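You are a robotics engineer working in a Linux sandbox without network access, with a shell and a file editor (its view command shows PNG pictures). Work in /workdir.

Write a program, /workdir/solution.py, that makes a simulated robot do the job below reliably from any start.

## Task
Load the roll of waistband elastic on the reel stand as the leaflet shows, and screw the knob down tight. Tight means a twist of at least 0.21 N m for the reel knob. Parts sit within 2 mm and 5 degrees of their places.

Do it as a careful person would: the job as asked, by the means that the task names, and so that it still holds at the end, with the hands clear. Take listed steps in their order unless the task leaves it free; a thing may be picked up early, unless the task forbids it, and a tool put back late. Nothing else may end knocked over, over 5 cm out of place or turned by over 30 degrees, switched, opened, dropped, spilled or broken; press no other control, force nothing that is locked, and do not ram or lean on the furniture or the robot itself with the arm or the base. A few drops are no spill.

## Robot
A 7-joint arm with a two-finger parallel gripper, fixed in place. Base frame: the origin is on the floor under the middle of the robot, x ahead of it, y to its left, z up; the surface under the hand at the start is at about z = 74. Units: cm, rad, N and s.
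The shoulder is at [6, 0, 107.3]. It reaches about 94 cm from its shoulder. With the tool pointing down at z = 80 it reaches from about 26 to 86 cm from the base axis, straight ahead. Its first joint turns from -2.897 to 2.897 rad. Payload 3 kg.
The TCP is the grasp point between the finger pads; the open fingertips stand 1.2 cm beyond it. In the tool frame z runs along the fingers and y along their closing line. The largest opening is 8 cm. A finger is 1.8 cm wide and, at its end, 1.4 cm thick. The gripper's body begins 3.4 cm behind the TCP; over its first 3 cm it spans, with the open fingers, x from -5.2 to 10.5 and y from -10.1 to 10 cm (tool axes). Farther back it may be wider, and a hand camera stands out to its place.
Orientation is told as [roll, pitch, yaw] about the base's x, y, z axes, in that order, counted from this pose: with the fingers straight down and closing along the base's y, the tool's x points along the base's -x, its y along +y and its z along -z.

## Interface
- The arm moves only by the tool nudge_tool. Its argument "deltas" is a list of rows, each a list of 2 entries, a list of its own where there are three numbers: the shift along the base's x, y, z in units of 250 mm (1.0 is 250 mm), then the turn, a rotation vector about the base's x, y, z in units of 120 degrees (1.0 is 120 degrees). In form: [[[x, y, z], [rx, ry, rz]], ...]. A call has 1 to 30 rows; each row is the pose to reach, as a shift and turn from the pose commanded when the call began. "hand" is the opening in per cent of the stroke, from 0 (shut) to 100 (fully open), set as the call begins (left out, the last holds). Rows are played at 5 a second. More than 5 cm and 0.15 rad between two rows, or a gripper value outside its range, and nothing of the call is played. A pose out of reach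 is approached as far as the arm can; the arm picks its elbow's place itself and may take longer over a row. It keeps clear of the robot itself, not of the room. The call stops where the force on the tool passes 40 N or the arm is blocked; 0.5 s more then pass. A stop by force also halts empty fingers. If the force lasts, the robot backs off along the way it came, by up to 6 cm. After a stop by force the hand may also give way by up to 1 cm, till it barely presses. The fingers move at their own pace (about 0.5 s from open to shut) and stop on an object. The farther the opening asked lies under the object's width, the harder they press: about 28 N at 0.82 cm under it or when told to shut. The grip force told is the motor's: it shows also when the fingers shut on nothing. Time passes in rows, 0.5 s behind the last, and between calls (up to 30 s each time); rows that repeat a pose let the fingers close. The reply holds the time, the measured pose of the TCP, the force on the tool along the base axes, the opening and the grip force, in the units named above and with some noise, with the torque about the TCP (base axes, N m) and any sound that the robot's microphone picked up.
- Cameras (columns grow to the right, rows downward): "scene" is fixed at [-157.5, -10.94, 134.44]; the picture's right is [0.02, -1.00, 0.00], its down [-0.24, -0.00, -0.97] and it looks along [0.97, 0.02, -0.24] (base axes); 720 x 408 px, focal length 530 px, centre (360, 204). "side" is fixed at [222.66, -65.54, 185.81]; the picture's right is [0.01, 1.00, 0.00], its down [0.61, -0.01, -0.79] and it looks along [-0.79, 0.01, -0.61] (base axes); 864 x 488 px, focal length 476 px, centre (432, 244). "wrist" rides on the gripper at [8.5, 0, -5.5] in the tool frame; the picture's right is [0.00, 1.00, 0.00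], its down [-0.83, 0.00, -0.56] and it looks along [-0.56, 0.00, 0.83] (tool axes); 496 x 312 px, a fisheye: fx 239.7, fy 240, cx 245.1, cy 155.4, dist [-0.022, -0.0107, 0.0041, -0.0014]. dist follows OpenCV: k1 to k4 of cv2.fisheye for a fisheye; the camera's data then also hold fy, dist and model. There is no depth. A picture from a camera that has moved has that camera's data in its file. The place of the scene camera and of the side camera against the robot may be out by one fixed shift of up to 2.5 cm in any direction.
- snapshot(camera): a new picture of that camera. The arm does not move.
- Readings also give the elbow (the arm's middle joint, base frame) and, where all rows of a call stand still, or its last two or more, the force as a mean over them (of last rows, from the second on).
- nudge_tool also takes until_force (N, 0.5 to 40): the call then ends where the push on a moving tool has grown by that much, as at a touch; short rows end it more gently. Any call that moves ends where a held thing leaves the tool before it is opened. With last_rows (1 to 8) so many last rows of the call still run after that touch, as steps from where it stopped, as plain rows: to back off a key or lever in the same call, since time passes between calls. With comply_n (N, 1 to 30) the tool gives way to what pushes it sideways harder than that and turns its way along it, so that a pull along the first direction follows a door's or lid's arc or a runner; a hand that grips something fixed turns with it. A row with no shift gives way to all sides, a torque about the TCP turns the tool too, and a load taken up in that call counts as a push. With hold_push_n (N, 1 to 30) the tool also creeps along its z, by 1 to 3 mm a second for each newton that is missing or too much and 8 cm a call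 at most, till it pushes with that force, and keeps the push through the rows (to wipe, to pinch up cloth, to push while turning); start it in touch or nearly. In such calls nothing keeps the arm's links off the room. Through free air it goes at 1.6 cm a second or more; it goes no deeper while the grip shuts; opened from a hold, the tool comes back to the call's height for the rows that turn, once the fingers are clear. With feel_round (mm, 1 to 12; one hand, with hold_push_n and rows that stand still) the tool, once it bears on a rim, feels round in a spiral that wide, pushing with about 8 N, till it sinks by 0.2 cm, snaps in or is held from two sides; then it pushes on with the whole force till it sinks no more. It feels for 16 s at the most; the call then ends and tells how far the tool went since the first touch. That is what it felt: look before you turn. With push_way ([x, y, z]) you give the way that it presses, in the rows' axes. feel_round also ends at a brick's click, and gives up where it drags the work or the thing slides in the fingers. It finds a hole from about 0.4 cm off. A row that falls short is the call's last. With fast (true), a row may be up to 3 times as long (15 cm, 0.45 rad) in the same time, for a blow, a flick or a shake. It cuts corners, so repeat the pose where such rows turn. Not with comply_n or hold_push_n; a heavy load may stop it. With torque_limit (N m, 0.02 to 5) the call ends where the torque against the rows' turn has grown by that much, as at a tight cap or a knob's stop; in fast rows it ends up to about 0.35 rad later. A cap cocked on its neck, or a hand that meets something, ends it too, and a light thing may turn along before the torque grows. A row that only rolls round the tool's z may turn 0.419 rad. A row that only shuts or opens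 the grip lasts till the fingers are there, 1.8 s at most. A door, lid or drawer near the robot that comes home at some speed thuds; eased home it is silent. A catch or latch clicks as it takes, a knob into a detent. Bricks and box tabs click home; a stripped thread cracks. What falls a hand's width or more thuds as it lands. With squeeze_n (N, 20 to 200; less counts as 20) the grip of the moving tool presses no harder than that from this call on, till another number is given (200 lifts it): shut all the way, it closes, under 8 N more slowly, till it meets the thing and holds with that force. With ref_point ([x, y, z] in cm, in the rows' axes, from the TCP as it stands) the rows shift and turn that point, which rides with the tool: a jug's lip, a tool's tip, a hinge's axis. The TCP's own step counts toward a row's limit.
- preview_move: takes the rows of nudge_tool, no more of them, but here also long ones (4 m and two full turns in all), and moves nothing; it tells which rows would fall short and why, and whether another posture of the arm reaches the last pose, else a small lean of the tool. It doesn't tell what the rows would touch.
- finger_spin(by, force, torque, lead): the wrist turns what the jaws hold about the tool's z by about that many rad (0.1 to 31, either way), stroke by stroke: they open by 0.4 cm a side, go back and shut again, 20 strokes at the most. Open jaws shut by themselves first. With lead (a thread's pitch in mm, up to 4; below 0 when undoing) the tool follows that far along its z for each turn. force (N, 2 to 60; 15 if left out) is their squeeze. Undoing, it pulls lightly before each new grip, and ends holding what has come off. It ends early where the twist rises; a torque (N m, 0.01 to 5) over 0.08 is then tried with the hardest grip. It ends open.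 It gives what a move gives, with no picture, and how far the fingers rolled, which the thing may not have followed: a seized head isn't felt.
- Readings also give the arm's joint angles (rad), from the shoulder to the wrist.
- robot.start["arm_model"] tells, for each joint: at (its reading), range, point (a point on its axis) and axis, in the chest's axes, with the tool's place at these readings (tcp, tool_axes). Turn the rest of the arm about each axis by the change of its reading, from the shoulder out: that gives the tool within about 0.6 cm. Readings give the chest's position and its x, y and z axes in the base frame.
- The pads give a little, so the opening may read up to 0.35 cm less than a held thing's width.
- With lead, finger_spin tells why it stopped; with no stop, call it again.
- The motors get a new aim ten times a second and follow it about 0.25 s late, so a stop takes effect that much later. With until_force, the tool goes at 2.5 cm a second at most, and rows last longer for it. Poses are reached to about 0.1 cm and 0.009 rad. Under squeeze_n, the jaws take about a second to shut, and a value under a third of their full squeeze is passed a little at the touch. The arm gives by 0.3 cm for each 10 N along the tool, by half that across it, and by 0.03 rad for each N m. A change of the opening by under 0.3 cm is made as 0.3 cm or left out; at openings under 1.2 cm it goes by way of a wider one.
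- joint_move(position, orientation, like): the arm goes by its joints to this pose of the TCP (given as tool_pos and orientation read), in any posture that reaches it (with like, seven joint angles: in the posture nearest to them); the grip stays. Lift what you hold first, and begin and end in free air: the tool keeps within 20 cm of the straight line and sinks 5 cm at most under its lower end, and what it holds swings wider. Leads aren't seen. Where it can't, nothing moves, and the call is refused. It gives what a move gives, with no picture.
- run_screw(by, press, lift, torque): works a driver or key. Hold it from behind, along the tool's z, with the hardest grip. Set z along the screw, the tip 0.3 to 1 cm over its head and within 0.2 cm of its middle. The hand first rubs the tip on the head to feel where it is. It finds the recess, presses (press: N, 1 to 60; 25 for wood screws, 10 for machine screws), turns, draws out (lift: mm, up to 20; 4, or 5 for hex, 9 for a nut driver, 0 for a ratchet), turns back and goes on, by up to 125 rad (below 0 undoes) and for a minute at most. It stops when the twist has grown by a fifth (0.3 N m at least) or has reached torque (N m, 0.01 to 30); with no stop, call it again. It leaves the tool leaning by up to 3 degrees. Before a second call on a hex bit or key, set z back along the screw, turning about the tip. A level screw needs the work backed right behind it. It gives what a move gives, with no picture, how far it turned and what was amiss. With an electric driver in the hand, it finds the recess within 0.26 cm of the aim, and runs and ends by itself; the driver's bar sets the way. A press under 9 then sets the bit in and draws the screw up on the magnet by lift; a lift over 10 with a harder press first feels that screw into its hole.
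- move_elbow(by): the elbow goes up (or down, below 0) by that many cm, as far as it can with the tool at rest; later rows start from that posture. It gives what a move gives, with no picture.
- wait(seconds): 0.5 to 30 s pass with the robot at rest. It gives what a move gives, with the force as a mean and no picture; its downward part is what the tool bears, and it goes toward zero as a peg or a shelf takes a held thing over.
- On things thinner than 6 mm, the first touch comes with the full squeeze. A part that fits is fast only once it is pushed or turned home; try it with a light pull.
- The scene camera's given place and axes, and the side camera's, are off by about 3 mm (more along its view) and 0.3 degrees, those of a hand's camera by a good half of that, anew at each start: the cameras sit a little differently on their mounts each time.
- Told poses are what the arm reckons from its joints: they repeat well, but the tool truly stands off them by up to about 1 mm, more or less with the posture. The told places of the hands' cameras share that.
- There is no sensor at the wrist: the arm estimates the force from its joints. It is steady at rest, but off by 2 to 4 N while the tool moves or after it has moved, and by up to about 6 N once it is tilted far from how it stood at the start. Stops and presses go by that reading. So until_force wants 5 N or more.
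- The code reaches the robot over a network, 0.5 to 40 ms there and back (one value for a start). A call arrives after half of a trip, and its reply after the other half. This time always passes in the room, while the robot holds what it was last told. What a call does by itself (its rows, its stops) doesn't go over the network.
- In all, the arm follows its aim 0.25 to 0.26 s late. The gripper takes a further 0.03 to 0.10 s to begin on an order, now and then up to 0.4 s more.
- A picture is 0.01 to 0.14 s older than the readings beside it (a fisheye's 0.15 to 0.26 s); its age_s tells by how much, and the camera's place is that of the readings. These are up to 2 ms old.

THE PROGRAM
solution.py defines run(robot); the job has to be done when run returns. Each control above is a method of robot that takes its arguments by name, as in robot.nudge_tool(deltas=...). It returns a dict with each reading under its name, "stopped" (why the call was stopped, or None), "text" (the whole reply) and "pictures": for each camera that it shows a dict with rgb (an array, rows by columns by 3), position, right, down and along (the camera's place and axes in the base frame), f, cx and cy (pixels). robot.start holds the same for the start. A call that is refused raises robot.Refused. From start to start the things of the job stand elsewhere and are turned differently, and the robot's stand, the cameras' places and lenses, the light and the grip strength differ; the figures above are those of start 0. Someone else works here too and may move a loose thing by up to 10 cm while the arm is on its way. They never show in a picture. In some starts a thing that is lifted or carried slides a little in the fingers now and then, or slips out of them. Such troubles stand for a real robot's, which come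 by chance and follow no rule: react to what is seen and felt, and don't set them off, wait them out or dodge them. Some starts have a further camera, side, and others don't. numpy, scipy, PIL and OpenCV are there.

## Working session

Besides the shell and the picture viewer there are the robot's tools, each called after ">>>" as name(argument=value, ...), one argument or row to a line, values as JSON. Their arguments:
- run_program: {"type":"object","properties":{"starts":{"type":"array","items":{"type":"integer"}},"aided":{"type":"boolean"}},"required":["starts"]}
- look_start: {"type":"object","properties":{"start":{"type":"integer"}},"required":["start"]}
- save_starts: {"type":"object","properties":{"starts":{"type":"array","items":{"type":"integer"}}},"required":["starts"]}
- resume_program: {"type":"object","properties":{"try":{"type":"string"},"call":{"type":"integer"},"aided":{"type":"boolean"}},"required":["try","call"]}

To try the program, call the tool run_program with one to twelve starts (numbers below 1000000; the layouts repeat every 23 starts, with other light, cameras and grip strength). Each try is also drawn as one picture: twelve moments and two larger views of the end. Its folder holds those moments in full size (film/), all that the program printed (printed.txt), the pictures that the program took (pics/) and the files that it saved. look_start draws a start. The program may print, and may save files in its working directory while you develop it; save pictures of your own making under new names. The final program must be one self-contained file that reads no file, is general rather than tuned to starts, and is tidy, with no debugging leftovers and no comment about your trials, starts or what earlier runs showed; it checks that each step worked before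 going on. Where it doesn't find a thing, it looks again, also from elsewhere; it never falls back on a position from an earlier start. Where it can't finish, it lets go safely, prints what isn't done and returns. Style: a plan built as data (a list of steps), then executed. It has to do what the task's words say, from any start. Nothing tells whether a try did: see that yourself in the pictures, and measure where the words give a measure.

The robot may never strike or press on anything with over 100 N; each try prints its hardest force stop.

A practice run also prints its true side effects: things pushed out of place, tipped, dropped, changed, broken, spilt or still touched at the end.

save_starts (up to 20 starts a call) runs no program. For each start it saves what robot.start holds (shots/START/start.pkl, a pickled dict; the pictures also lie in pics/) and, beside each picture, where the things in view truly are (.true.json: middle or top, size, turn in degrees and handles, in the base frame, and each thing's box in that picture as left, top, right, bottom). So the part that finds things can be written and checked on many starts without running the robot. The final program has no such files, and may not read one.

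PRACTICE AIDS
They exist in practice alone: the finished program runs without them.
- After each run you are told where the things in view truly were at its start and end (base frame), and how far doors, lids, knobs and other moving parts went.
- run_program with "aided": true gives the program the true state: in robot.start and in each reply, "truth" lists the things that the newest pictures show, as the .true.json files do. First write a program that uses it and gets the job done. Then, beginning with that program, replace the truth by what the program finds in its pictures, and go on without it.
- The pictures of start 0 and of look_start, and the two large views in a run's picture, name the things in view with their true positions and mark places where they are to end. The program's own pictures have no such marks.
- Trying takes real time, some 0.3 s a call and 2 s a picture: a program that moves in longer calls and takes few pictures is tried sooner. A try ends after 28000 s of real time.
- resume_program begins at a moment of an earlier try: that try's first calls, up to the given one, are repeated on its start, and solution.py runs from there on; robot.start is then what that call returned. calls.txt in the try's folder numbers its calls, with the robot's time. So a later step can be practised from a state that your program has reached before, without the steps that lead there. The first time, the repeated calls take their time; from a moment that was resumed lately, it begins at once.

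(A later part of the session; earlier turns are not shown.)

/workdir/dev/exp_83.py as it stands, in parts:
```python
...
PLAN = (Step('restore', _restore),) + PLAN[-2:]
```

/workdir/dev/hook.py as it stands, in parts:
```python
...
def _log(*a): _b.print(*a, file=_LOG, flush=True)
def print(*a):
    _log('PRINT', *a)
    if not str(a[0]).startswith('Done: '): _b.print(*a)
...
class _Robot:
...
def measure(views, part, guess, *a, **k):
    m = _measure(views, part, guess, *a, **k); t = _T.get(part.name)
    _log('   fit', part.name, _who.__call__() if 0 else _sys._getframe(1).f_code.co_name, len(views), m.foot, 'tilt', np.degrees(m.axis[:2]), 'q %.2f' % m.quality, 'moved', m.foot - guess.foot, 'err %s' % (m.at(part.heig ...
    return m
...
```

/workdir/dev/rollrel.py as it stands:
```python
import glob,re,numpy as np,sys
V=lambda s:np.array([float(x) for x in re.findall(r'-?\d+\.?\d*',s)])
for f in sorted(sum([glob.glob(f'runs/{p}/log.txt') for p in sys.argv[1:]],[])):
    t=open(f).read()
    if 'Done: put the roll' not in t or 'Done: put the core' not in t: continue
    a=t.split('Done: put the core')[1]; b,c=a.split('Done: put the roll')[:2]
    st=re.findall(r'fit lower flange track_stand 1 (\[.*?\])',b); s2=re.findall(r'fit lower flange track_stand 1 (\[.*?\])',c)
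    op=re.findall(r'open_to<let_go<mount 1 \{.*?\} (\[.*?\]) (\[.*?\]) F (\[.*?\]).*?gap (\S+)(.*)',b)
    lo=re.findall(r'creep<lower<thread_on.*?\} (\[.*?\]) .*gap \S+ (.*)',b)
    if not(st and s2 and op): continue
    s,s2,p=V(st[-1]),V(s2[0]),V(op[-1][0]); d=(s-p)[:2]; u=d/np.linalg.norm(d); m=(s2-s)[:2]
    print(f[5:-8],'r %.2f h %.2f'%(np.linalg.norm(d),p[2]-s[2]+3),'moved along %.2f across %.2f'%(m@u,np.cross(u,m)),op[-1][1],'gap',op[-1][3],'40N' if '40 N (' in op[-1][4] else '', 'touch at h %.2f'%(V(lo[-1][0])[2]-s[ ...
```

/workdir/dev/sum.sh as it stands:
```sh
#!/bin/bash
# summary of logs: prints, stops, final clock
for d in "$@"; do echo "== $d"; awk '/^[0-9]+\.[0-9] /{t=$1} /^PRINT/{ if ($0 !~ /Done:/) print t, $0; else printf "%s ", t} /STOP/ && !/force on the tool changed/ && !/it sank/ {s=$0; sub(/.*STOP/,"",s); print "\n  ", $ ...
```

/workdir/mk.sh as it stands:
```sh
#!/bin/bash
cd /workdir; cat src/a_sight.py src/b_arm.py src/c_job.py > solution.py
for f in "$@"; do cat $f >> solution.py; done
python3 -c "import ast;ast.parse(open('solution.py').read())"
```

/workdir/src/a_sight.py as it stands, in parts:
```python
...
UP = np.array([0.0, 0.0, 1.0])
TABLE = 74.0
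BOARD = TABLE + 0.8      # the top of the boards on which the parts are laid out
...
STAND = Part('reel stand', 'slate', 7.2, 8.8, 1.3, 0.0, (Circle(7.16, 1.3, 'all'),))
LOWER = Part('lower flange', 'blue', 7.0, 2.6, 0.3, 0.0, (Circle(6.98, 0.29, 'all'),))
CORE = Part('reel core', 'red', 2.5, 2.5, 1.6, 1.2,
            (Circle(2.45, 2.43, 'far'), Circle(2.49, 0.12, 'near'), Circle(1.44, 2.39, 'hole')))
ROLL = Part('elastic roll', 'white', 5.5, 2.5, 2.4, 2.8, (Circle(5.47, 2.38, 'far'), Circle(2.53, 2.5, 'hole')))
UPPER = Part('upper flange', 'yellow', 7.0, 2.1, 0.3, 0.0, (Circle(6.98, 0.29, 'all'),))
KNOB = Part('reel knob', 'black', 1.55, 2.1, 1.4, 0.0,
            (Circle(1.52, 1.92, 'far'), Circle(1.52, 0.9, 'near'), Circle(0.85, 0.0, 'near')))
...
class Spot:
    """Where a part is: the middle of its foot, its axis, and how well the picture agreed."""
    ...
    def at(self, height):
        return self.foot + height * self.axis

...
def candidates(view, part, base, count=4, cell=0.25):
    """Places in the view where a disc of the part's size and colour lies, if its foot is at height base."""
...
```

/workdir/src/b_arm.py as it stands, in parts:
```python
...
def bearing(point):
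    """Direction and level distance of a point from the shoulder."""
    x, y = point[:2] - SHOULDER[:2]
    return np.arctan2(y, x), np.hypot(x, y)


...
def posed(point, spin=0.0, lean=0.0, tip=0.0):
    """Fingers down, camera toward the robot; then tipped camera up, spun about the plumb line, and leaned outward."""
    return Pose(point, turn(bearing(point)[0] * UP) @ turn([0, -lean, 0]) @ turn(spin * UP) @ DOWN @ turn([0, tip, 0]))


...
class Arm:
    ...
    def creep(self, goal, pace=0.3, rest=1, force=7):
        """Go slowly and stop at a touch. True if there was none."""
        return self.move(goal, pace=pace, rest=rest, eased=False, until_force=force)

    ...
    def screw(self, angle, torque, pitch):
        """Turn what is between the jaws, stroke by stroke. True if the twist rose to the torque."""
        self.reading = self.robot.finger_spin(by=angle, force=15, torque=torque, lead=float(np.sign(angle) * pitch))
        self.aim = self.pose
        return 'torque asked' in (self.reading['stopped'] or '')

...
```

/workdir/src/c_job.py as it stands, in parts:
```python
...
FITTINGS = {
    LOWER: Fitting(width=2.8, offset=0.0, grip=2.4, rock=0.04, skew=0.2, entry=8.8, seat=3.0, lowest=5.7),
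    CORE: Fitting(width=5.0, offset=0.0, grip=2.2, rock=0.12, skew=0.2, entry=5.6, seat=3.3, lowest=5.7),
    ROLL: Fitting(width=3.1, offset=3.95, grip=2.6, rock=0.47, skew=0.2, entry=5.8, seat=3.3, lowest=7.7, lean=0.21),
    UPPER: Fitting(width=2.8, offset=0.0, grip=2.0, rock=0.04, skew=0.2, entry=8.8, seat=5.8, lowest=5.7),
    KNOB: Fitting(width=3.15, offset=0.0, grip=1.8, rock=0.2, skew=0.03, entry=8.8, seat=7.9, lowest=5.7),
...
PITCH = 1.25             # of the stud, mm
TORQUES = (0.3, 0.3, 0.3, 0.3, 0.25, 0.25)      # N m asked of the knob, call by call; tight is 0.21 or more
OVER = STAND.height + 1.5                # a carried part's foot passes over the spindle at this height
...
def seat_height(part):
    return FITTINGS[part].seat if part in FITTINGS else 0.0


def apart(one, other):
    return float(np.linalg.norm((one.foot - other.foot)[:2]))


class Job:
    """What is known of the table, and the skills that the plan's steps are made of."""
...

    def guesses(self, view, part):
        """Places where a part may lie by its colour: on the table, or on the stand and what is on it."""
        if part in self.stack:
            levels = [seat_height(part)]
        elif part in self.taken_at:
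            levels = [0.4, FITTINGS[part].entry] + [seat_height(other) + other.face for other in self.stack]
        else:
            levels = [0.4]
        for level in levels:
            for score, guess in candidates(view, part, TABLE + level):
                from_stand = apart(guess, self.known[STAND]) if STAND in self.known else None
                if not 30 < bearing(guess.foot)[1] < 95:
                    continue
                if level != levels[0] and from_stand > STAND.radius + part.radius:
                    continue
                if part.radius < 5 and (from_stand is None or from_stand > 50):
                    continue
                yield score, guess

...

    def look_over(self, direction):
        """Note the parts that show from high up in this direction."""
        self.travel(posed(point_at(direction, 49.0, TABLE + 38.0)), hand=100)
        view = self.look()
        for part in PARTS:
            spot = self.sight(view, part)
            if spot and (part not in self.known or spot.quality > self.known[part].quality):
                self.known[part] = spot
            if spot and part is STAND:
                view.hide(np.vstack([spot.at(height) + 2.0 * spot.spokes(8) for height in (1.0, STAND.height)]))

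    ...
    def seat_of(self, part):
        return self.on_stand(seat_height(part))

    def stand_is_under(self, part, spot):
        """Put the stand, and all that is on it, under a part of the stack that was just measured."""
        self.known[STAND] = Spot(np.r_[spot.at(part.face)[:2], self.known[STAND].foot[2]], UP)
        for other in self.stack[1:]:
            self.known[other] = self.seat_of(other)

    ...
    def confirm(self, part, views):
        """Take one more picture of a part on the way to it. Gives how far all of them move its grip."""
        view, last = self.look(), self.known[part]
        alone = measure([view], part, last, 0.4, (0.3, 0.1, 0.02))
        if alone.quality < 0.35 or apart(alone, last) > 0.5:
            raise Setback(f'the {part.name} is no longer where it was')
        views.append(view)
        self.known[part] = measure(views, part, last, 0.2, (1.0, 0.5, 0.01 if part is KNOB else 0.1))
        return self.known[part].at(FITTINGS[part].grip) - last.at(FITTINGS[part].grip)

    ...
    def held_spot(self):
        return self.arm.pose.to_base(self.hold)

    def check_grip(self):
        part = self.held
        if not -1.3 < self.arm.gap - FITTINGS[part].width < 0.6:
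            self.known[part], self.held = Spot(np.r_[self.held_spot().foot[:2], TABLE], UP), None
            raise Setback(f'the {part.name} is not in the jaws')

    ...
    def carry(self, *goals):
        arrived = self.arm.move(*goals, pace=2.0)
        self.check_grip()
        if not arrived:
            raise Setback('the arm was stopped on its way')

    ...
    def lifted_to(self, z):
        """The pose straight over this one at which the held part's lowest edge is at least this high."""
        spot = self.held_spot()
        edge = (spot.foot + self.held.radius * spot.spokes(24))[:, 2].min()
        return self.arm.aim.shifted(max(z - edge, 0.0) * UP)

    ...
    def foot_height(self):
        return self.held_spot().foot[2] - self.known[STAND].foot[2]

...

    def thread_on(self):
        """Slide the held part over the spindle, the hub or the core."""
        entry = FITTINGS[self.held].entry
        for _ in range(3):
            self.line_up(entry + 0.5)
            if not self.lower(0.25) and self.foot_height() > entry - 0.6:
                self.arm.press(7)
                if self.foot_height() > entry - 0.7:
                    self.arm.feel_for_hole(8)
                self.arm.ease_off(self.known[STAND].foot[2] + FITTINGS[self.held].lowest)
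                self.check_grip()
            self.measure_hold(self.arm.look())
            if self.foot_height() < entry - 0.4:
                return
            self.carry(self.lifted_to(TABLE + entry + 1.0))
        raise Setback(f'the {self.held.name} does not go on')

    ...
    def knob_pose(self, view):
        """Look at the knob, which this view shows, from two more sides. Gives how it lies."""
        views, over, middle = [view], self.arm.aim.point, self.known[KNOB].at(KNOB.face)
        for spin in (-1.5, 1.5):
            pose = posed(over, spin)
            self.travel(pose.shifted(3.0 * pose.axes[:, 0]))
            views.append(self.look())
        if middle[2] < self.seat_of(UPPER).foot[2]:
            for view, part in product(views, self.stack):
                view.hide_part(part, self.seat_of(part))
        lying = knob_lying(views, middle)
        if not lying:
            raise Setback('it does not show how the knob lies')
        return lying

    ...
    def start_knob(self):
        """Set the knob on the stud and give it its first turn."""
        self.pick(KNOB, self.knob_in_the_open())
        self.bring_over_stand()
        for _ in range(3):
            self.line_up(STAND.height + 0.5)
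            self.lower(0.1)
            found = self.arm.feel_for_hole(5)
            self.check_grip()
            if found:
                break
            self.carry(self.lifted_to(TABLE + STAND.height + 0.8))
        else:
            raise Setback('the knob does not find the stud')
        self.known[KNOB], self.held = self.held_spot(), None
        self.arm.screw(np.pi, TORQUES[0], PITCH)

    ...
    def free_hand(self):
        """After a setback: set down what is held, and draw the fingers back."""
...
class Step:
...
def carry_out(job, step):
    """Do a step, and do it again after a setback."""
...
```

```bash
cd /workdir && dev/sum.sh runs/029_* | cut -c1-200; python3 dev/rollrel.py '029*'
```

```text
== runs/029_start0
16.9 18.0 34.3 38.6 64.9 86.9 97.3 PRINT Trying again: the fingers met something on the way to the elastic roll.
122.3 126.7 149.1 
   423.4 screw<fasten<carry_out STOP  the twist at the wrist rose to the torque asked for {'fingers rolled'
424.1 431.6 
== runs/029_start1
16.6 17.8 34.5 38.8 65.2 87.3 115.5 148.2 170.8 
   367.9 screw<fasten<carry_out STOP  the twist at the wrist rose to the torque asked for {'fingers rolled'
368.6 375.2 
== runs/029_start10
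16.6 17.8 34.2 38.2 64.0 88.1 118.5 131.6 153.5 
   332.3 screw<fasten<carry_out STOP  the twist at the wrist rose to the torque asked for {'fingers rolled'
333.0 339.2 
== runs/029_start1008
2.8 3.9 20.3 24.6 50.0 72.1 96.4 100.8 125.2 
   338.8 screw<fasten<carry_out STOP  the twist at the wrist rose to the torque asked for {'fingers rolled'
339.5 344.8 
== runs/029_start1009
3.0 8.3 24.4 28.8 55.3 78.2 103.2 116.2 138.5 
   346.9 screw<fasten<carry_out STOP  the twist at the wrist rose to the torque asked for {'fingers rolled'
347.6 352.5 
== runs/029_start1015
1.4 2.6 18.9 23.4 50.0 72.6 98.5 112.0 
   122.9 carry<bring_over_stand<mount STOP  stopped in row 5: the held thing left the tool; the commanded pose is
122.9 PRINT Trying again: the upper flange is not in the jaws.
147.8 
   349.0 screw<fasten<carry_out STOP  the twist at the wrist rose to the torque asked for {'fingers rolled'
349.8 354.7 
== runs/029_start1021
7.7 8.8 25.3 29.8 55.8 78.0 103.0 107.4 130.2 
   329.6 screw<fasten<carry_out STOP  the twist at the wrist rose to the torque asked for {'fingers rolled'
330.3 335.3 
== runs/029_start1022
16.6 17.8 34.0 38.1 63.6 86.2 111.4 115.8 139.3 199.6 PRINT Trying again: the stand does not show past the held part.

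   202.8 carry<set_down<free_hand STOP  stopped in row 13: the force on the tool passed its limit at 49 N (th
202.8 PRINT Stopped: the reel knob could not be set down. Not done: screw the knob down tight; take the hand clear and check the reel.

   204.5 carry<set_down<free_hand STOP  stopped in row 6: the force on the tool passed its limit at 44 N (the

== runs/029_start1024
2.0 8.5 24.5 29.0 55.3 77.2 106.2 110.6 134.9 
   329.3 screw<fasten<carry_out STOP  the twist at the wrist rose to the torque asked for {'fingers rolled'
330.0 336.6 
== runs/029_start2007
5.6 6.8 22.8 26.9 52.6 75.6 101.0 105.5 128.6 
   321.6 screw<fasten<carry_out STOP  the twist at the wrist rose to the torque asked for {'fingers rolled'
322.3 328.6 
== runs/029_start2014
2.8 4.0 20.2 24.1 50.0 72.9 98.8 102.7 
   113.3 carry<bring_over_stand<mount STOP  stopped in row 5: the held thing left the tool; the commanded pose is
113.3 PRINT Trying again: the upper flange is not in the jaws.
137.5 
   332.4 screw<fasten<carry_out STOP  the twist at the wrist rose to the torque asked for {'fingers rolled'
333.1 339.8 
== runs/029_start28
3.0 8.6 25.0 29.3 55.5 78.8 104.0 108.4 131.0 
   341.5 screw<fasten<carry_out STOP  the twist at the wrist rose to the torque asked for {'fingers rolled'
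342.2 349.5 
029_start0 r 4.00 h 7.72 moved along 0.03 across 0.04 [0.207, 0.002, -0.262] gap 3.63  
029_start1 r 3.98 h 7.72 moved along 0.07 across 0.03 [0.239, 0.014, -0.255] gap 3.64  touch at h 8.33
029_start10 r 4.13 h 7.71 moved along 0.04 across 0.00 [0.187, -0.009, -0.229] gap 3.66  
029_start1008 r 4.09 h 7.74 moved along 0.03 across 0.04 [0.211, 0.0, -2.025] gap 3.68  
029_start1009 r 4.21 h 7.73 moved along 0.01 across 0.09 [0.206, 0.005, -1.99] gap 3.64  
029_start1015 r 4.21 h 7.68 moved along 0.01 across -0.02 [0.213, 0.0, -1.993] gap 3.6  
029_start1021 r 4.13 h 7.68 moved along -0.00 across 0.07 [0.214, -0.002, -0.29] gap 3.63  
029_start1022 r 4.10 h 7.71 moved along 0.04 across 0.05 [0.211, 0.005, -0.228] gap 3.63  
029_start1024 r 3.84 h 7.76 moved along 0.21 across 0.03 [0.206, 0.009, -2.04] gap 3.59  touch at h 8.31
029_start2007 r 4.18 h 7.71 moved along 0.01 across 0.03 [0.251, 0.007, -0.342] gap 3.72  
029_start2014 r 4.24 h 7.78 moved along -0.01 across -0.04 [0.267, -0.087, -1.925] gap 3.64  
029_start28 r 4.15 h 7.70 moved along -0.01 across 0.06 [0.206, 0.002, -1.972] gap 3.6  /workdir/dev/rollrel.py:12: DeprecationWarning: Arrays of 2-dimensional vectors are deprecated. Use arrays of 3-dimensional vectors instead. (deprecated in NumPy 2.0)
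  print(f[5:-8],'r %.2f h %.2f'%(np.linalg.norm(d),p[2]-s[2]+3),'moved along %.2f across %.2f'%(m@u,np.cross(u,m)),op[-1][1],'gap',op[-1][3],'40N' if '40 N (' in op[-1][4] else '', 'touch at h %.2f'%(V(lo[-1][0])[2]-s[2]+3) if 'STOP' in lo[-1][1] else '')
```

```bash
cd /workdir && cat > dev/knobfeel.py <<'E'
import glob,re,numpy as np,sys
V=lambda s:np.array([float(x) for x in re.findall(r'-?\d+\.?\d*',s)])
for f in sorted(sum([glob.glob(f'runs/{p}/log.txt') for p in sys.argv[1:]],[])):
    L=open(f).read().split('\n')
    for i,l in enumerate(L):
        if 'feel_for_hole<start_knob' in l:
            pre=[x for x in L[:i] if 'creep<lower<start_knob' in x]
            fit=[x for x in L[:i] if 'fit reel knob' in x]; car=[x for x in L[:i] if re.match(r'\d+\.\d carry',x)]
            st=[x for x in L[:i] if 'fit upper flange track' in x]
            if not pre: continue
            p=V(re.search(r'\} (\[.*?\])',pre[-1]).group(1)); c=V(re.search(r'\} (\[.*?\])',car[-1]).group(1)); k=V(re.search(r' 1 (\[.*?\])',fit[-1]).group(1)); s=V(re.search(r' 1 (\[.*?\])',st[-1]).group(1))
            q=V(re.search(r'\} (\[.*?\])',l).group(1)); F=re.search(r'F (\[.*?\])',pre[-1]).group(1)
            dt=float(l.split()[0])-float(pre[-1].split()[0])
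            print(f[5:-8],'h %.2f'%(k[2]+p[2]-c[2]-s[2]+5.8),'T' if 'STOP' in pre[-1] else '-',F,'dt %.1f'%dt,'went',(q-p).round(2),l.split('STOP')[1][:40] if 'STOP' in l else '')
E
python3 dev/knobfeel.py '01[7-9]*' '02*' | cut -c1-150
```

```text
017_start1000 h 8.60 T [1.2, 0.0, 0.3] dt 4.6 went [0. 0. 0.]  stopped in row 3: it sank and bears aga
017_start1001 h 8.64 T [-0.7, 1.1, 0.7] dt 16.9 went [-0.02  0.03  0.01] 
017_start1002 h 8.79 T [-3.5, 2.7, -2.8] dt 17.1 went [ 0.01  0.06 -0.04] 
017_start1003 h 8.84 T [-0.6, 0.8, 0.5] dt 17.1 went [ 0.08 -0.04  0.05] 
017_start1004 h 8.67 T [-2.6, -1.2, 4.5] dt 3.4 went [0. 0. 0.]  stopped in row 3: it sank and bears aga
017_start1005 h 8.65 T [-0.2, -2.8, -1.8] dt 17.1 went [-0.04  0.01 -0.01] 
020_start1002 h 8.70 T [-0.5, 1.9, 0.3] dt 10.6 went [0.03 0.01 0.  ]  stopped in row 3: it sank and bears aga
021_start83 h 8.73 T [-2.0, 1.0, 2.1] dt 2.9 went [-0.01  0.01  0.  ]  stopped in row 3: it sank and bears aga
022_start1006 h 8.68 T [-0.2, 0.0, -0.3] dt 4.2 went [0.01 0.   0.  ]  stopped in row 3: it sank and bears aga
022_start1007 h 8.76 T [2.7, 1.1, 0.9] dt 16.9 went [ 0.    0.01 -0.01]  stopped in row 3: it sank and bears aga
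022_start1008 h 8.60 T [-2.1, -0.5, 2.5] dt 12.7 went [ 0.02  0.04 -0.01]  stopped in row 3: it sank and bears aga
022_start1009 h 8.67 T [1.1, -3.3, -1.2] dt 14.8 went [ 0.    0.   -0.02]  stopped in row 3: it sank and bears aga
022_start1010 h 8.79 T [0.8, 0.7, -2.8] dt 17.2 went [ 0.01  0.01 -0.03] 
022_start1011 h 8.65 T [-0.2, -1.5, 1.2] dt 15.0 went [-0.01  0.05  0.  ]  stopped in row 3: it sank and bears aga
022_start1012 h 8.65 T [0.9, -1.2, 0.2] dt 4.4 went [-0.01 -0.05 -0.01]  stopped in row 3: it sank and bears aga
022_start1013 h 8.64 T [-0.3, -1.3, 0.0] dt 2.8 went [ 0.   -0.01  0.  ]  stopped in row 3: it sank and bears aga
022_start1014 h 8.68 T [-0.2, 0.6, 3.0] dt 15.1 went [-0.01 -0.01  0.  ]  stopped in row 3: it sank and bears aga
022_start1015 h 8.71 T [-0.4, 0.7, 3.7] dt 4.8 went [0.   0.01 0.  ]  stopped in row 3: it sank and bears aga
022_start1016 h 8.65 T [-1.6, -0.5, -0.9] dt 9.3 went [-0.09  0.    0.02]  stopped in row 3: it sank and bears aga
022_start1017 h 8.60 T [1.6, -1.4, 1.2] dt 11.8 went [-0.04  0.    0.  ]  stopped in row 3: it sank and bears aga
024_start1018 h 8.64 T [0.1, 0.4, 1.6] dt 11.7 went [ 0.01  0.   -0.01]  stopped in row 3: it sank and bears aga
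024_start1019 h 8.64 T [0.9, -0.2, 0.4] dt 4.4 went [0. 0. 0.]  stopped in row 3: it sank and bears aga
024_start1020 h 8.72 T [-0.2, 2.4, 1.4] dt 4.7 went [-0.1   0.07 -0.08]  stopped in row 3: it sank and bears aga
024_start1021 h 8.67 T [-2.2, -2.0, 0.0] dt 4.6 went [0. 0. 0.]  stopped in row 3: it sank and bears aga
024_start1023 h 8.63 T [-1.2, -1.6, 1.5] dt 9.1 went [-0.02  0.02 -0.03]  stopped in row 3: it sank and bears aga
024_start1024 h 8.69 T [0.1, -0.8, 0.0] dt 17.1 went [-0.31 -0.15 -0.02] 
024_start1024 h 8.68 T [2.0, 0.6, -0.2] dt 4.5 went [0. 0. 0.]  stopped in row 3: it sank and bears aga
024_start1025 h 8.82 T [1.3, 1.3, 0.0] dt 16.9 went [ 0.    0.01 -0.03] 
024_start1026 h 8.71 T [-1.2, -1.3, -0.2] dt 8.5 went [0. 0. 0.]  stopped in row 3: it sank and bears aga
024_start1027 h 8.71 T [-1.2, -0.4, 2.4] dt 17.1 went [-0.1  -0.12 -0.01] 
024_start1028 h 8.64 T [-1.7, 1.1, 1.4] dt 7.2 went [-0.35  0.02  0.01]  stopped in row 3: it sank and bears aga
024_start1029 h 8.67 T [0.3, 1.8, 0.1] dt 16.9 went [-0.08 -0.1   0.01] 
029_start0 h 8.68 T [-2.4, 1.1, 1.0] dt 3.9 went [0.   0.01 0.  ]  stopped in row 3: it sank and bears aga
029_start1 h 8.67 T [1.3, 0.4, 0.4] dt 4.5 went [ 0.01  0.   -0.01]  stopped in row 3: it sank and bears aga
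029_start10 h 8.59 T [-0.7, 0.9, 1.8] dt 4.2 went [0. 0. 0.]  stopped in row 3: it sank and bears aga
029_start1008 h 8.67 T [-0.2, -1.4, 0.8] dt 12.1 went [ 0.    0.   -0.01]  stopped in row 3: it sank and bears aga
029_start1009 h 8.69 T [0.4, 1.1, -0.5] dt 17.1 went [ 0.1   0.01 -0.01] 
029_start1015 h 8.71 T [1.8, 1.3, -1.3] dt 9.9 went [ 0.02 -0.05  0.01]  stopped in row 3: it sank and bears aga
029_start1021 h 8.64 T [-0.6, -3.5, -1.6] dt 7.4 went [-0.02 -0.05  0.02]  stopped in row 3: it sank and bears aga
029_start1022 h 8.65 T [1.7, -2.4, 0.9] dt 17.1 went [-0.13 -0.29 -0.03] 
029_start1024 h 8.70 T [-0.8, -0.8, -0.2] dt 4.9 went [0.   0.01 0.  ]  stopped in row 3: it sank and bears aga
029_start2007 h 8.69 T [-1.8, -0.4, 0.3] dt 5.0 went [-0.01 -0.05 -0.01]  stopped in row 3: it sank and bears aga
029_start2014 h 8.77 T [-1.6, 0.6, 1.3] dt 4.5 went [0. 0. 0.]  stopped in row 3: it sank and bears aga
029_start28 h 8.64 T [1.0, -2.5, 0.5] dt 4.6 went [ 0.    0.   -0.01]  stopped in row 3: it sank and bears aga
```

```bash
cd /workdir && sed -n '/Done: put the core/,/Done: put the roll/p' runs/029_start0/log.txt | cut -c1-230 | head -50
```

```text
PRINT Done: put the core over its hub.
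91.7 travel<go_over<close_look 21 {'hand': 100} [39.99, 71.33, 86.78] [-0.002, 0.001, -0.44] F [-2.2, 1.7, -0.6] Mz 0.02 gap 8.0  
snap 20 look<look<close_look
   fit elastic roll sight 1 [40.7  73.46 74.91] tilt [ 0.09 -0.26] q 0.79 moved [-0.08 -0.09  0.51] err [-0.1  -0.05  0.11]
   fit elastic roll sight 1 [39.23 86.7  75.39] tilt [-6.21  5.67] q 0.41 moved [-0.8  -1.1   0.99] err [-1.71 13.32  0.58]
   fit reel knob sight 1 [47.07 62.98 74.63] tilt [-0.2  0.1] q 0.65 moved [-0.54  0.78  0.23] err [ 0.07 -0.12 -0.17]
   fit reel knob sight 1 [28.61 69.7  74.4 ] tilt [0. 0.] q 0.00 moved [0. 0. 0.] err [-18.39   6.6   -0.4 ]
   fit reel knob sight 1 [42.8  73.55 74.01] tilt [0.06 0.01] q 0.35 moved [-0.06  0.1  -0.39] err [-4.2  10.45 -0.79]
93.9 travel<pick<mount 7 {'hand': 56.25} [38.62, 68.98, 81.84] [0.211, 0.004, -0.442] F [-1.4, 2.3, 0.7] Mz 0.04 gap 4.5  
      TRUE elastic roll [46.7, 72.0, 76.0] tilt 0 yaw -88.0 [74.8, 77.3] 
      TRUE pulley board [71.5, 87.0, 58.6] tilt 0 yaw 0.0 [58.2, 59.0] 
snap 21 look<look<confirm
   fit elastic roll confirm 1 [40.75 73.35 74.94] tilt [0.33 0.21] q 0.44 moved [ 0.05 -0.11  0.03] err [-5.94  1.35  0.14]
   fit elastic roll confirm 2 [40.7  73.46 74.91] tilt [ 0.16 -0.19] q 0.61 moved [ 0.   -0.   -0.01] err [-6.    1.45  0.11]
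97.3 creep<pick<mount 14 {'until_force': 7} [39.02, 69.89, 77.9] [0.213, 0.004, -0.442] F [-3.3, 1.9, 0.5] Mz -0.03 gap 4.5 STOP stopped in row 13: the force on the tool changed by as much as was asked; the commanded pose now lies
PRINT Trying again: the fingers met something on the way to the elastic roll.
98.2 open_to<free_hand<carry_out 1 {'hand': 62.5} [39.03, 69.89, 77.89] [0.211, 0.004, -0.442] F [-2.8, 2.3, 0.2] Mz -0.04 gap 4.99  
99.3 free_hand<carry_out<<module> 2 {} [38.69, 69.11, 81.83] [0.213, 0.004, -0.442] F [-2.9, 3.1, 0.2] Mz -0.1 gap 4.99  
101.2 travel<go_over<close_look 7 {'hand': 100} [39.72, 71.4, 86.75] [-0.001, 0.0, -0.443] F [-2.5, 2.0, 0.9] Mz -0.05 gap 7.98  
snap 22 look<look<close_look
   fit elastic roll sight 1 [46.58 72.05 74.88] tilt [ 0.3  -0.19] q 0.91 moved [-0.47  0.12  0.48] err [-0.11 -0.05  0.08]
   fit elastic roll sight 1 [39.47 74.41 74.01] tilt [ 1.69 -0.05] q 0.36 moved [-0.59 -0.53 -0.39] err [-7.2   2.31 -0.79]
   fit elastic roll sight 1 [39.47 86.99 75.08] tilt [-6.45  4.25] q 0.37 moved [-0.34 -0.69  0.68] err [-7.37 14.99  0.27]
102.7 travel<go_over<close_look 4 {'hand': 100} [44.82, 68.87, 86.81] [-0.002, -0.002, -0.513] F [-2.1, 2.3, -1.7] Mz 0.03 gap 7.98  
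snap 23 look<look<close_look
   fit elastic roll sight 1 [46.59 72.08 74.92] tilt [ 0.29 -0.46] q 0.98 moved [-0.4   0.15  0.52] err [-0.1  -0.03  0.12]
   fit elastic roll sight 1 [39.19 74.52 73.87] tilt [1.73 0.83] q 0.33 moved [-0.8   0.33 -0.53] err [-7.47  2.43 -0.93]
   fit reel knob sight 1 [30.29 64.87 74.42] tilt [ 0.07 -0.02] q 0.39 moved [-0.02  0.08  0.02] err [-16.81   1.76  -0.38]
   fit reel knob sight 1 [46.96 63.1  74.79] tilt [-0.16  0.03] q 0.77 moved [ 0.41 -0.19  0.39] err [-0.14 -0.   -0.01]
   fit reel knob sight 1 [48.47 72.22 74.45] tilt [0.06 0.1 ] q 0.37 moved [-0.08 -0.57  0.05] err [ 1.37  9.12 -0.35]
   fit reel knob sight 1 [47.69 70.77 74.29] tilt [-0.03 -0.04] q 0.38 moved [-0.11  0.48 -0.11] err [ 0.59  7.67 -0.51]
105.1 travel<pick<mount 7 {'hand': 56.25} [44.22, 67.76, 81.83] [0.215, 0.005, -0.513] F [-2.0, 0.8, -0.3] Mz 0.26 gap 4.5  
snap 24 look<look<confirm
   fit elastic roll confirm 1 [46.62 72.04 74.87] tilt [ 0.46 -0.54] q 0.97 moved [ 0.03 -0.04 -0.06] err [-0.07 -0.07  0.07]
   fit elastic roll confirm 2 [46.64 72.05 74.85] tilt [ 0.24 -0.52] q 0.98 moved [ 0.05 -0.02 -0.07] err [-0.06 -0.06  0.05]
108.5 creep<pick<mount 14 {'until_force': 7} [44.7, 68.58, 77.42] [0.215, 0.005, -0.513] F [-2.8, 3.3, -1.6] Mz 0.12 gap 4.5  
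snap 25 look<look<confirm
   fit elastic roll confirm 1 [46.65 72.04 74.88] tilt [ 0.19 -0.35] q 0.88 moved [ 0.01 -0.01  0.03] err [-0.05 -0.07  0.08]
   fit elastic roll confirm 3 [46.62 72.05 74.88] tilt [ 0.32 -0.43] q 0.94 moved [-0.01 -0.    0.03] err [-0.07 -0.06  0.08]
109.9 shut<pick<mount 3 {'hand': 0} [44.7, 68.58, 77.41] [0.213, 0.005, -0.513] F [-2.8, 3.2, -2.1] Mz 0.05 gap 3.23  
114.6 carry<bring_over_stand<mount 21 {} [22.66, 61.36, 86.92] [0.209, -0.005, -0.262] F [-1.0, 2.6, -2.3] Mz -0.03 gap 3.23  
      TRUE elastic roll [23.8, 65.3, 85.6] tilt 1 yaw -74.0 [84.2, 86.9] in hand [-0.07  3.74  2.14]
snap 26 look<line_up<thread_on
   fit elastic roll <genexpr> 1 [23.72 65.27 84.37] tilt [-0.55 -0.1 ] q 0.80 moved [ 0.04  0.09 -0.01] err [-0.09 -0.03  0.02]
   fit elastic roll <genexpr> 1 [23.45 65.27 84.39] tilt [-2.07  0.24] q 0.70 moved [-0.24  0.09  0.01] err [-0.4  -0.03  0.04]
   fit lower flange track_stand 1 [23.7  65.12 77.08] tilt [-0.01 -0.01] q 0.96 moved [ 0.01 -0.04 -0.  ] err [-0.1  -0.08  0.08]
116.1 carry<line_up<thread_on 4 {} [22.64, 61.2, 82.93] [0.207, 0.002, -0.262] F [-1.4, 4.2, -1.3] Mz 0.05 gap 3.23  
      TRUE elastic roll [23.7, 65.1, 81.6] tilt 0 yaw -74.0 [80.3, 82.8] in hand [-0.02  3.68  2.13]
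snap 27 look<line_up<thread_on
   fit elastic roll <genexpr> 1 [23.7  65.12 80.37] tilt [-0.01  0.03] q 0.80 moved [0.01 0.01 0.  ] err [-0.    0.02  0.07]
```

```bash
cd /workdir && cat > dev/confq.py <<'E'
import glob,re,numpy as np,sys
D={}
for f in sorted(sum([glob.glob(f'runs/{p}/log.txt') for p in sys.argv[1:]],[])):
    last=''
    for l in open(f):
        if re.match(r'\d+\.\d ',l): last=l
        m=re.match(r'   fit (.*?) confirm 1 .* q (\S+) moved (\[.*?\])',l)
        if m: D.setdefault((m.group(1),'far' if 'travel' in last else 'near'),[]).append((float(m.group(2)),f[5:-8]))
for k in sorted(D):
    v=sorted(D[k]); print(k,len(v),'median',v[len(v)//2][0],' '.join('%.2f(%s)'%(q,n.replace('_start',':')) for q,n in v[:8]))
E
python3 dev/confq.py '01[7-9]*' '02*'
```

```text
('elastic roll', 'far') 45 median 0.99 0.44(029:0) 0.85(029:2014) 0.87(029:28) 0.88(022:1012) 0.92(029:1022) 0.93(022:1013) 0.96(022:1008) 0.96(022:1010)
('elastic roll', 'near') 44 median 0.94 0.75(017:1001) 0.79(022:1012) 0.79(022:1013) 0.82(024:1029) 0.84(022:1007) 0.85(029:2014) 0.85(029:28) 0.86(022:1011)
('lower flange', 'far') 42 median 1.0 0.83(022:1012) 0.84(029:28) 0.85(017:1005) 0.89(024:1021) 0.89(029:1021) 0.95(022:1016) 0.95(029:10) 0.96(024:1029)
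('lower flange', 'near') 42 median 0.97 0.80(029:28) 0.83(024:1021) 0.84(017:1005) 0.84(022:1012) 0.84(022:1016) 0.85(022:1013) 0.85(024:1026) 0.85(029:1021)
('reel core', 'far') 43 median 0.98 0.16(024:1018) 0.17(017:1002) 0.85(029:28) 0.89(017:1004) 0.92(029:0) 0.93(024:1029) 0.94(022:1013) 0.95(024:1018)
('reel core', 'near') 41 median 0.99 0.92(024:1023) 0.96(024:1029) 0.96(029:0) 0.96(029:1009) 0.97(017:1000) 0.97(017:1004) 0.97(017:1005) 0.98(022:1012)
('reel knob', 'far') 63 median 0.73 0.00(022:1011) 0.00(024:1020) 0.67(017:1001) 0.67(017:1005) 0.67(024:1024) 0.67(024:1026) 0.67(029:1022) 0.67(029:1024)
('reel knob', 'near') 61 median 0.66 0.40(018:1002) 0.55(029:2014) 0.57(021:83) 0.59(024:1026) 0.60(022:1010) 0.62(024:1019) 0.63(019:1002) 0.63(022:1007)
('upper flange', 'far') 49 median 1.0 0.89(022:1016) 0.92(022:1016) 0.93(029:10) 0.93(029:1022) 0.97(022:1012) 0.97(024:1023) 0.97(029:0) 0.97(029:28)
('upper flange', 'near') 49 median 0.97 0.85(022:1016) 0.85(022:1016) 0.88(022:1013) 0.88(029:1022) 0.89(029:10) 0.92(024:1023) 0.92(024:1025) 0.93(022:1010)
```

```bash
cd /workdir && python3 - <<'E'
p='src/c_job.py'; s=open(p).read()
s=s.replace("        if alone.quality < 0.35 or apart(alone, last) > 0.5:","        if alone.quality < (0.35 if part is KNOB else 0.6) or apart(alone, last) > 0.5:")
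s=s.replace('''    def thread_on(self):''','''    def lift_off(self, height):
        """Draw the held part back up to this height. False if it holds fast on the stand against a light pull."""
        free = any(self.arm.creep(self.lifted_to(TABLE + height), pace=0.15) for _ in range(3))
        self.check_grip()
        return free

    def thread_on(self):''')
s=s.replace('''            if self.foot_height() < entry - 0.4:
                return
            self.carry(self.lifted_to(TABLE + entry + 1.0))
''','''            if self.foot_height() < entry - 0.4 or not self.lift_off(entry + 1.2):
                return
''')
s=s.replace('''            if found:
                break
            self.carry(self.lifted_to(TABLE + STAND.height + 0.8))
''','''            if found or not self.lift_off(OVER):
                break
''')
open(p,'w').write(s)
E
./mk.sh dev/hook.py; grep -n "feel\|hold_push" runs/029_start1022/calls.txt | cut -c1-200; sed -n '100,106p' runs/029_start1022/calls.txt | cut -c1-200
```

```text
100 158.0 s nudge_tool
101 175.1 s nudge_tool
102 176.2 s nudge_tool
103 176.3 s snapshot
104 177.5 s nudge_tool
105 177.5 s snapshot
106 179.6 s nudge_tool
```

```bash
cd /workdir && cat dev/exp_83.py; cat > dev/exp_fast.py <<'E'

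def run(robot):
    job = Job(_Robot(robot)); job.arm.camera_error = np.array([-0.08, 0.06, 0.06])
    job.known[STAND] = Spot(np.array([23.33, 74.81, 74.03]), UP); job.stack = [STAND, LOWER, CORE, ROLL, UPPER]
    for p in job.stack[1:]: job.known[p] = job.seat_of(p)
    job.held, job.hold = KNOB, Spot(np.array([0.0, 0.0, 1.71]), -UP)
    job.taken_at[KNOB] = posed(np.array([48.96, 63.54, 76.54]))
    print('free?', job.lift_off(OVER))
    job.known[KNOB], job.held = job.held_spot(), None
    job.arm.screw(np.pi, TORQUES[0], PITCH)
    for step in PLAN[-2:]:
        carry_out(job, step); print('ok', step.title)
E
./mk.sh dev/hook.py dev/exp_fast.py
```

```text
_lying = knob_lying
def knob_lying(views, middle):
    s = _lying(views, middle); t = _T.get('reel knob')
    _log('   LYING', s and (s.at(1.05).round(2), 'tilt %.0f' % np.degrees(np.arccos(s.axis[2])), 'az %.0f' % np.degrees(np.arctan2(s.axis[1], s.axis[0])), 'q %.2f' % s.quality), 'true', t and (t['centre'], t['tilt'], t['yaw']))
    return s
def _restore(self):
    self.arm.camera_error = np.array([-0.073, 0.133, 0.001])
    P = lambda *a: np.array(a, float)
    self.known = {STAND: Spot(P(62.55, -39.1, 73.98), UP), KNOB: Spot(P(57.5, -53.7, 74.0), UP)}
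    self.stack = [STAND, LOWER, CORE, ROLL, UPPER]; self.laid_out = {LOWER: P(50.8, -20.7, 74.8), UPPER: P(70.5, -19.5, 74.8)}
    self.taken_at = {KNOB: posed(P(53.5, -64, 76.6), -0.8, 0.05)}
    self.stand_is_under(STAND, self.known[STAND]); self.free_hand()
PLAN = (Step('restore', _restore),) + PLAN[-2:]
```

>>> resume_program(
  try="029_start1022",
  call=101,
  aided=true,
)

```text
start 1022: the program crashed; ended at 376 s after 94 calls; force stops 0; side effects: none; picture: runs/030_start1022/film.png
truly, at the start (base frame, cm): reel stand middle [23.4, 74.8, 78.4], turned -10.0 degrees; lower flange middle [2.5, 61.8, 76.1], turned 145.0 degrees; reel core middle [38.6, 63.4, 76.0], turned 165.0 degrees; elastic roll middle [50.6, 74.5, 76.0], turned -27.0 degrees; upper flange middle [3.5, 80.5, 75.8], turned 1.0 degrees; reel knob middle [49.0, 63.5, 75.8], turned 0.0 degrees
truly, at the end (base frame, cm): reel stand middle [23.3, 74.5, 78.4], turned -8.0 degrees; lower flange middle [23.2, 74.5, 78.3], turned 129.0 degrees; reel core middle [23.2, 74.5, 78.5], turned -179.0 degrees; elastic roll middle [23.2, 74.4, 78.5], turned -7.0 degrees; upper flange middle [23.3, 74.5, 80.8], turned -13.0 degrees; reel knob middle [28.0, 73.0, 81.1], turned -123.0 degrees; elastic board middle [44.5, 71.0, 74.4], turned 0.0 degrees; leaflet middle [24.5, 99.5, 87.3], turned 0.0 degrees; flange board middle [3.6, 72.5, 74.4], turned 1.0 degrees
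free? True
Trying again: it does not show how the knob lies.
Trying again: it does not show how the knob lies.
Trying again: it does not show how the knob lies.
Trying again: it does not show how the knob lies.
Trying again: it does not show how the knob lies.
Trying again: it does not show how the knob lies.
Trying again: it does not show how the knob lies.
Trying again: it does not show how the knob lies.
Traceback (most recent call last):
  File "solution.py", line 1269, in run
    carry_out(job, step); print('ok', step.title)
    ~~~~~~~~~^^^^^^^^^^^
  File "solution.py", line 1191, in carry_out
    raise Stuck('too many setbacks')
<run_path>.Stuck: too many setbacks
```

```bash
cd /workdir && head -60 runs/030_start1022/log.txt | cut -c1-250
```

```text
      TRUE reel stand [23.3, 74.5, 78.4] tilt 0 yaw -8.0 [74.0, 82.8] 
      TRUE lower flange [23.2, 74.5, 78.3] tilt 0 yaw 129.0 [77.0, 79.6] 
      TRUE reel core [23.2, 74.5, 78.5] tilt 0 yaw -179.0 [77.3, 79.8] 
      TRUE elastic roll [23.2, 74.4, 78.5] tilt 0 yaw -7.0 [77.3, 79.8] 
      TRUE upper flange [23.3, 74.5, 80.8] tilt 0 yaw -13.0 [79.8, 81.9] 
      TRUE reel knob [23.3, 74.5, 83.7] tilt 0 yaw 21.0 [82.6, 84.7] 
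      TRUE flange board [3.6, 72.5, 74.4] tilt 0 yaw 1.0 [74.0, 74.8] 
      TRUE elastic board [44.5, 71.0, 74.4] tilt 0 yaw 0.0 [74.0, 74.8] 
      TRUE leaflet [24.5, 99.5, 87.3] tilt 0 yaw 0.0 [74.0, 100.5] 
176.9 creep<lift_off<<module> 13 {'until_force': 7} [23.23, 74.51, 84.37] [0.004, -0.014, 1.321] F [-1.0, -1.7, -0.6] Mz 0.02 gap 3.09 STOP stopped in row 6: the force on the tool changed by as much as was asked; the commanded pose now lies on the ro
178.1 creep<lift_off<<module> 13 {'until_force': 7} [23.27, 74.5, 84.39] [0.005, -0.014, 1.321] F [-0.7, -0.7, 0.3] Mz 0.09 gap 3.09 STOP stopped in row 3: the force on the tool changed by as much as was asked; the commanded pose now lies on the row'
181.0 creep<lift_off<<module> 12 {'until_force': 7} [23.52, 74.43, 86.02] [0.004, -0.014, 1.321] F [2.4, -0.4, -1.4] Mz -0.06 gap 3.09  
      TRUE reel knob [23.5, 74.4, 85.3] tilt 0 yaw 21.0 [84.3, 86.4] in hand [0.04 0.01 0.72]
PRINT free? True
203.8 screw<<module><_run_code 0 {'by': 3.14, 'force': 15, 'torque': 0.3, 'lead': 1.25} [23.45, 74.5, 85.75] [-0.009, -0.005, 2.541] F [0.0, -2.7, 0.0] Mz 0.05 gap 0.01 STOP the grip shut on nothing {'fingers rolled': 1.92, 'strokes': 2}
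      TRUE reel knob [28.0, 73.0, 81.1] tilt 180 yaw -123.0 [80.1, 82.2] 
207.6 travel<go_over<close_look 16 {'hand': 100} [23.39, 74.79, 88.77] [0.0, -0.003, 1.342] F [1.3, -1.5, 0.7] Mz -0.01 gap 8.0  
snap 0 look<look<close_look
   fit upper flange sight 1 [23.19 74.51 79.78] tilt [-0.01 -0.4 ] q 0.95 moved [ 0.02  0.2  -0.02] err [-0.11  0.   -0.02]
   fit upper flange sight 1 [21.22 90.8  79.83] tilt [ 1.12 -0.1 ] q 0.22 moved [-0.2   0.24  0.03] err [-2.06 16.3   0.03]
snap 1 look<look<knob_height
   fit upper flange track_stand 1 [23.18 74.51 79.83] tilt [ 0.   -0.01] q 0.95 moved [-0.01 -0.   -0.  ] err [-0.12  0.01  0.03]
   fit reel knob <genexpr> 1 [23.18 74.51 81.93] tilt [0. 0.] q 0.00 moved [0. 0. 0.] err [-4.82  1.51  1.88]
   fit reel knob <genexpr> 1 [23.18 74.51 82.28] tilt [0. 0.] q 0.00 moved [0. 0. 0.] err [-4.82  1.51  2.23]
   fit reel knob <genexpr> 1 [23.18 74.51 82.63] tilt [0. 0.] q 0.00 moved [0. 0. 0.] err [-4.82  1.51  2.58]
209.0 travel<go_over<close_look 3 {'hand': 100} [23.53, 74.45, 88.81] [0.0, -0.003, 1.342] F [1.4, -2.8, 1.0] Mz -0.06 gap 8.0  
snap 2 look<look<close_look
   fit reel knob sight 1 [30.86 75.43 74.52] tilt [-0.18 -0.08] q 0.42 moved [ 0.21 -0.41  0.12] err [ 2.86  2.43 -5.53]
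   fit reel knob sight 1 [22.72 66.43 74.4 ] tilt [-0. -0.] q 0.25 moved [-0.18 -1.16 -0.  ] err [-5.28 -6.57 -5.65]
   fit reel knob sight 1 [25.96 71.36 82.6 ] tilt [0.02 0.09] q 0.35 moved [-0.47 -0.13 -0.2 ] err [-2.04 -1.64  2.55]
   fit reel knob sight 1 [26.   83.22 82.6 ] tilt [0.23 0.22] q 0.33 moved [ 0.31  0.74 -0.2 ] err [-1.99 10.23  2.55]
   fit reel knob sight 1 [21.82 65.62 83.05] tilt [-0.02 -0.  ] q 0.24 moved [-0.37 -0.86  0.25] err [-6.18 -7.38  3.  ]
   fit reel knob sight 1 [29.48 74.73 76.79] tilt [-0.42 -0.38] q 0.62 moved [-0.65 -0.62  1.49] err [ 1.47  1.73 -3.26]
   fit reel knob sight 1 [23.4  66.32 75.35] tilt [-0.01  0.  ] q 0.26 moved [ 0.27 -1.03  0.05] err [-4.6  -6.68 -4.7 ]
   fit reel knob sight 1 [28.86 74.13 77.82] tilt [-0.1   0.15] q 0.77 moved [-0.05 -0.2   0.52] err [ 0.86  1.13 -2.23]
   fit reel knob sight 1 [22.35 66.15 77.35] tilt [-0.    0.01] q 0.23 moved [-0.06 -1.18  0.05] err [-5.65 -6.85 -2.7 ]
   fit reel knob sight 1 [28.73 73.98 78.07] tilt [0.08 0.36] q 0.76 moved [ 0.44  0.6  -0.83] err [ 0.73  0.98 -1.98]
   fit reel knob sight 1 [22.29 67.37 78.9 ] tilt [0. 0.] q 0.00 moved [0. 0. 0.] err [-5.71 -5.63 -1.15]
   fit reel knob sight 1 [28.42 73.56 78.67] tilt [0.33 0.25] q 0.66 moved [ 0.57  0.54 -1.03] err [ 0.42  0.56 -1.38]
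   fit reel knob sight 1 [23.6  67.02 79.7 ] tilt [0. 0.] q 0.00 moved [0. 0. 0.] err [-4.4  -5.98 -0.35]
   fit reel knob sight 1 [28.39 73.53 78.72] tilt [0.35 0.29] q 0.68 moved [ 0.63  0.81 -1.38] err [ 0.4   0.54 -1.33]
   fit reel knob sight 1 [22.03 67.58 80.12] tilt [ 0.02 -0.02] q 0.21 moved [-0.97  0.36  0.02] err [-5.97 -5.42  0.07]
212.9 travel<go_over<close_look 4 {'hand': 100} [28.74, 73.91, 88.71] [0.0, -0.002, 1.271] F [0.1, -2.2, -0.1] Mz -0.06 gap 8.0  
snap 3 look<look<close_look
   fit reel knob sight 1 [29.15 75.56 74.75] tilt [-0.2  -0.08] q 0.44 moved [ 0.42 -0.45  0.35] err [ 1.14  2.56 -5.3 ]
   fit reel knob sight 1 [26.48 67.35 74.35] tilt [-0.01  0.  ] q 0.27 moved [ 0.51 -0.67 -0.05] err [-1.52 -5.65 -5.7 ]
   fit reel knob sight 1 [29.55 69.36 74.49] tilt [0.04 0.01] q 0.21 moved [ 0.83 -0.41  0.09] err [ 1.55 -3.64 -5.56]
   fit reel knob sight 1 [23.55 66.55 74.34] tilt [-0.   -0.02] q 0.39 moved [ 0.33 -0.96 -0.06] err [-4.45 -6.45 -5.71]
   fit reel knob sight 1 [27.67 72.15 82.39] tilt [0.07 0.02] q 0.33 moved [ 0.05  0.63 -0.41] err [-0.33 -0.85  2.34]
   fit reel knob sight 1 [28.27 75.31 76.09] tilt [-0.21  0.  ] q 0.53 moved [-0.13 -0.23  0.79] err [ 0.27  2.31 -3.96]
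   fit reel knob sight 1 [26.34 67.12 75.27] tilt [-0.  0.] q 0.23 moved [ 0.18 -0.91 -0.03] err [-1.66 -5.88 -4.78]
   fit reel knob sight 1 [29.41 69.12 75.2 ] tilt [ 0.02 -0.  ] q 0.20 moved [ 1.   -0.17 -0.1 ] err [ 1.41 -3.88 -4.85]
   fit reel knob sight 1 [23.79 66.44 75.34] tilt [0.01 0.01] q 0.37 moved [ 0.13 -0.85  0.04] err [-4.21 -6.56 -4.71]
   fit reel knob sight 1 [28.2  74.11 77.88] tilt [0.17 0.29] q 0.70 moved [ 0.11 -0.19  0.58] err [ 0.21  1.11 -2.17]
   fit reel knob sight 1 [26.1  66.72 77.1 ] tilt [-0.    0.01] q 0.20 moved [ 0.26 -0.83 -0.2 ] err [-1.9  -6.28 -2.95]
   fit reel knob sight 1 [29.03 68.49 77.14] tilt [ 0.04 -0.03] q 0.25 moved [ 0.94 -0.31 -0.16] err [ 1.03 -4.51 -2.91]
   fit reel knob sight 1 [28.13 73.89 78.2 ] tilt [0.04 0.49] q 0.71 moved [-0.01  0.28 -0.7 ] err [ 0.13  0.9  -1.85]
   fit reel knob sight 1 [26.56 66.58 78.89] tilt [0. 0.] q 0.17 moved [ 0.67 -1.03 -0.01] err [-1.44 -6.42 -1.16]
   fit reel knob sight 1 [28.09 73.63 78.56] tilt [0.14 0.29] q 0.68 moved [ 0.17  0.62 -1.14] err [ 0.09  0.64 -1.49]
   fit reel knob sight 1 [26.23 66.35 79.58] tilt [-0.01 -0.  ] q 0.19 moved [ 0.3  -1.16 -0.12] err [-1.77 -6.65 -0.47]
```

```bash
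cd /workdir && python3 - <<'E'
p='src/c_job.py'; s=open(p).read()
old=s[s.index("    def guesses(self, view, part):"):s.index("    def look_over(self, direction):")]
new='''    def uncovered(self):
        """The parts of the stack whose faces show from above."""
        return [part for number, part in enumerate(self.stack, 1)
                if all(other.radius < part.radius - 0.5 for other in self.stack[number:])]

    def guesses(self, view, part):
        """Places where a part may lie by its colour: on the table, or on the stand and what is on it."""
        if part in self.stack:
            levels = [seat_height(part)]
        elif part in self.taken_at:
            levels = [0.4, FITTINGS[part].entry] + [seat_height(other) + other.face for other in self.uncovered()]
        else:
            levels = [0.4]
        for level in levels:
            for score, guess in candidates(view, part, TABLE + level):
                from_stand = apart(guess, self.known[STAND]) if STAND in self.known else None
                if not 30 < bearing(guess.foot)[1] < 95:
                    continue
                if level != levels[0] and from_stand > STAND.radius + part.radius:
                    continue
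                if part.radius < 5 and (from_stand is None or from_stand > 50):
                    continue
                yield score, guess

    def sight(self, view, part):
        """The likeliest place of a part in a view, or None."""
        found = []
        for score, guess in self.guesses(view, part):
            if part is KNOB:
                sway = (2.0, 0.1 if guess.foot[2] > BOARD else 0.5, 0.02)
            else:
                sway = (2.0, 1.0, 0.1) if np.linalg.norm(view.origin - guess.foot) < 30 else (2.0, 0.5, 0.02)
            spot = measure([view], part, guess, 1.2, sway)
            if spot.quality > (0.3 if part is KNOB and part in self.taken_at else 0.7):
                spot.quality *= score
                found.append(spot)
        return max(found, key=lambda spot: spot.quality, default=None)

'''
s=s.replace(old,new)
s=s.replace("        if middle[2] < self.seat_of(UPPER).foot[2]:\n","        if apart(self.known[KNOB], self.known[STAND]) > UPPER.radius:\n")
open(p,'w').write(s)
E
cat > dev/exp_fast.py <<'E'

_lying = knob_lying
def knob_lying(views, middle):
    s = _lying(views, middle); t = _T.get('reel knob')
    _log('   LYING', s and (s.at(1.05).round(2), 'tilt %.0f' % np.degrees(np.arccos(s.axis[2])), 'az %.0f' % np.degrees(np.arctan2(s.axis[1], s.axis[0])), 'q %.2f' % s.quality), 'true', t and (t['centre'], t['tilt'], t['yaw']))
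    return s
def _restore(self):
    self.arm.camera_error = np.array([-0.08, 0.06, 0.06])
    P = lambda *a: np.array(a, float)
    self.known = {STAND: Spot(P(23.33, 74.81, 74.03), UP), KNOB: Spot(P(23.4, 74.5, 84.0), UP)}
    self.stack = [STAND, LOWER, CORE, ROLL, UPPER]; self.laid_out = {LOWER: P(2.5, 61.8, 74.8), UPPER: P(3.5, 80.5, 74.8)}
    self.taken_at = {KNOB: posed(P(48.96, 63.54, 76.54))}
    self.stand_is_under(STAND, self.known[STAND]); self.free_hand()
PLAN = (Step('restore', _restore),) + PLAN[-2:]
E
./mk.sh dev/hook.py dev/exp_fast.py; sed -n '100,108p' runs/030_start1022/calls.txt;  head -8 runs/030_start1022/calls.txt
```

```text
100 158.0 s nudge_tool
101 175.1 s nudge_tool
102 176.9 s nudge_tool
103 178.1 s nudge_tool
104 181.0 s nudge_tool
105 203.8 s finger_spin
106 207.6 s nudge_tool
107 207.6 s snapshot
108 207.8 s snapshot
1 0.1 s preview_move
2 6.6 s nudge_tool
3 12.9 s nudge_tool
4 16.6 s nudge_tool
5 17.8 s nudge_tool
6 17.8 s snapshot
7 22.6 s nudge_tool
8 22.6 s snapshot
```

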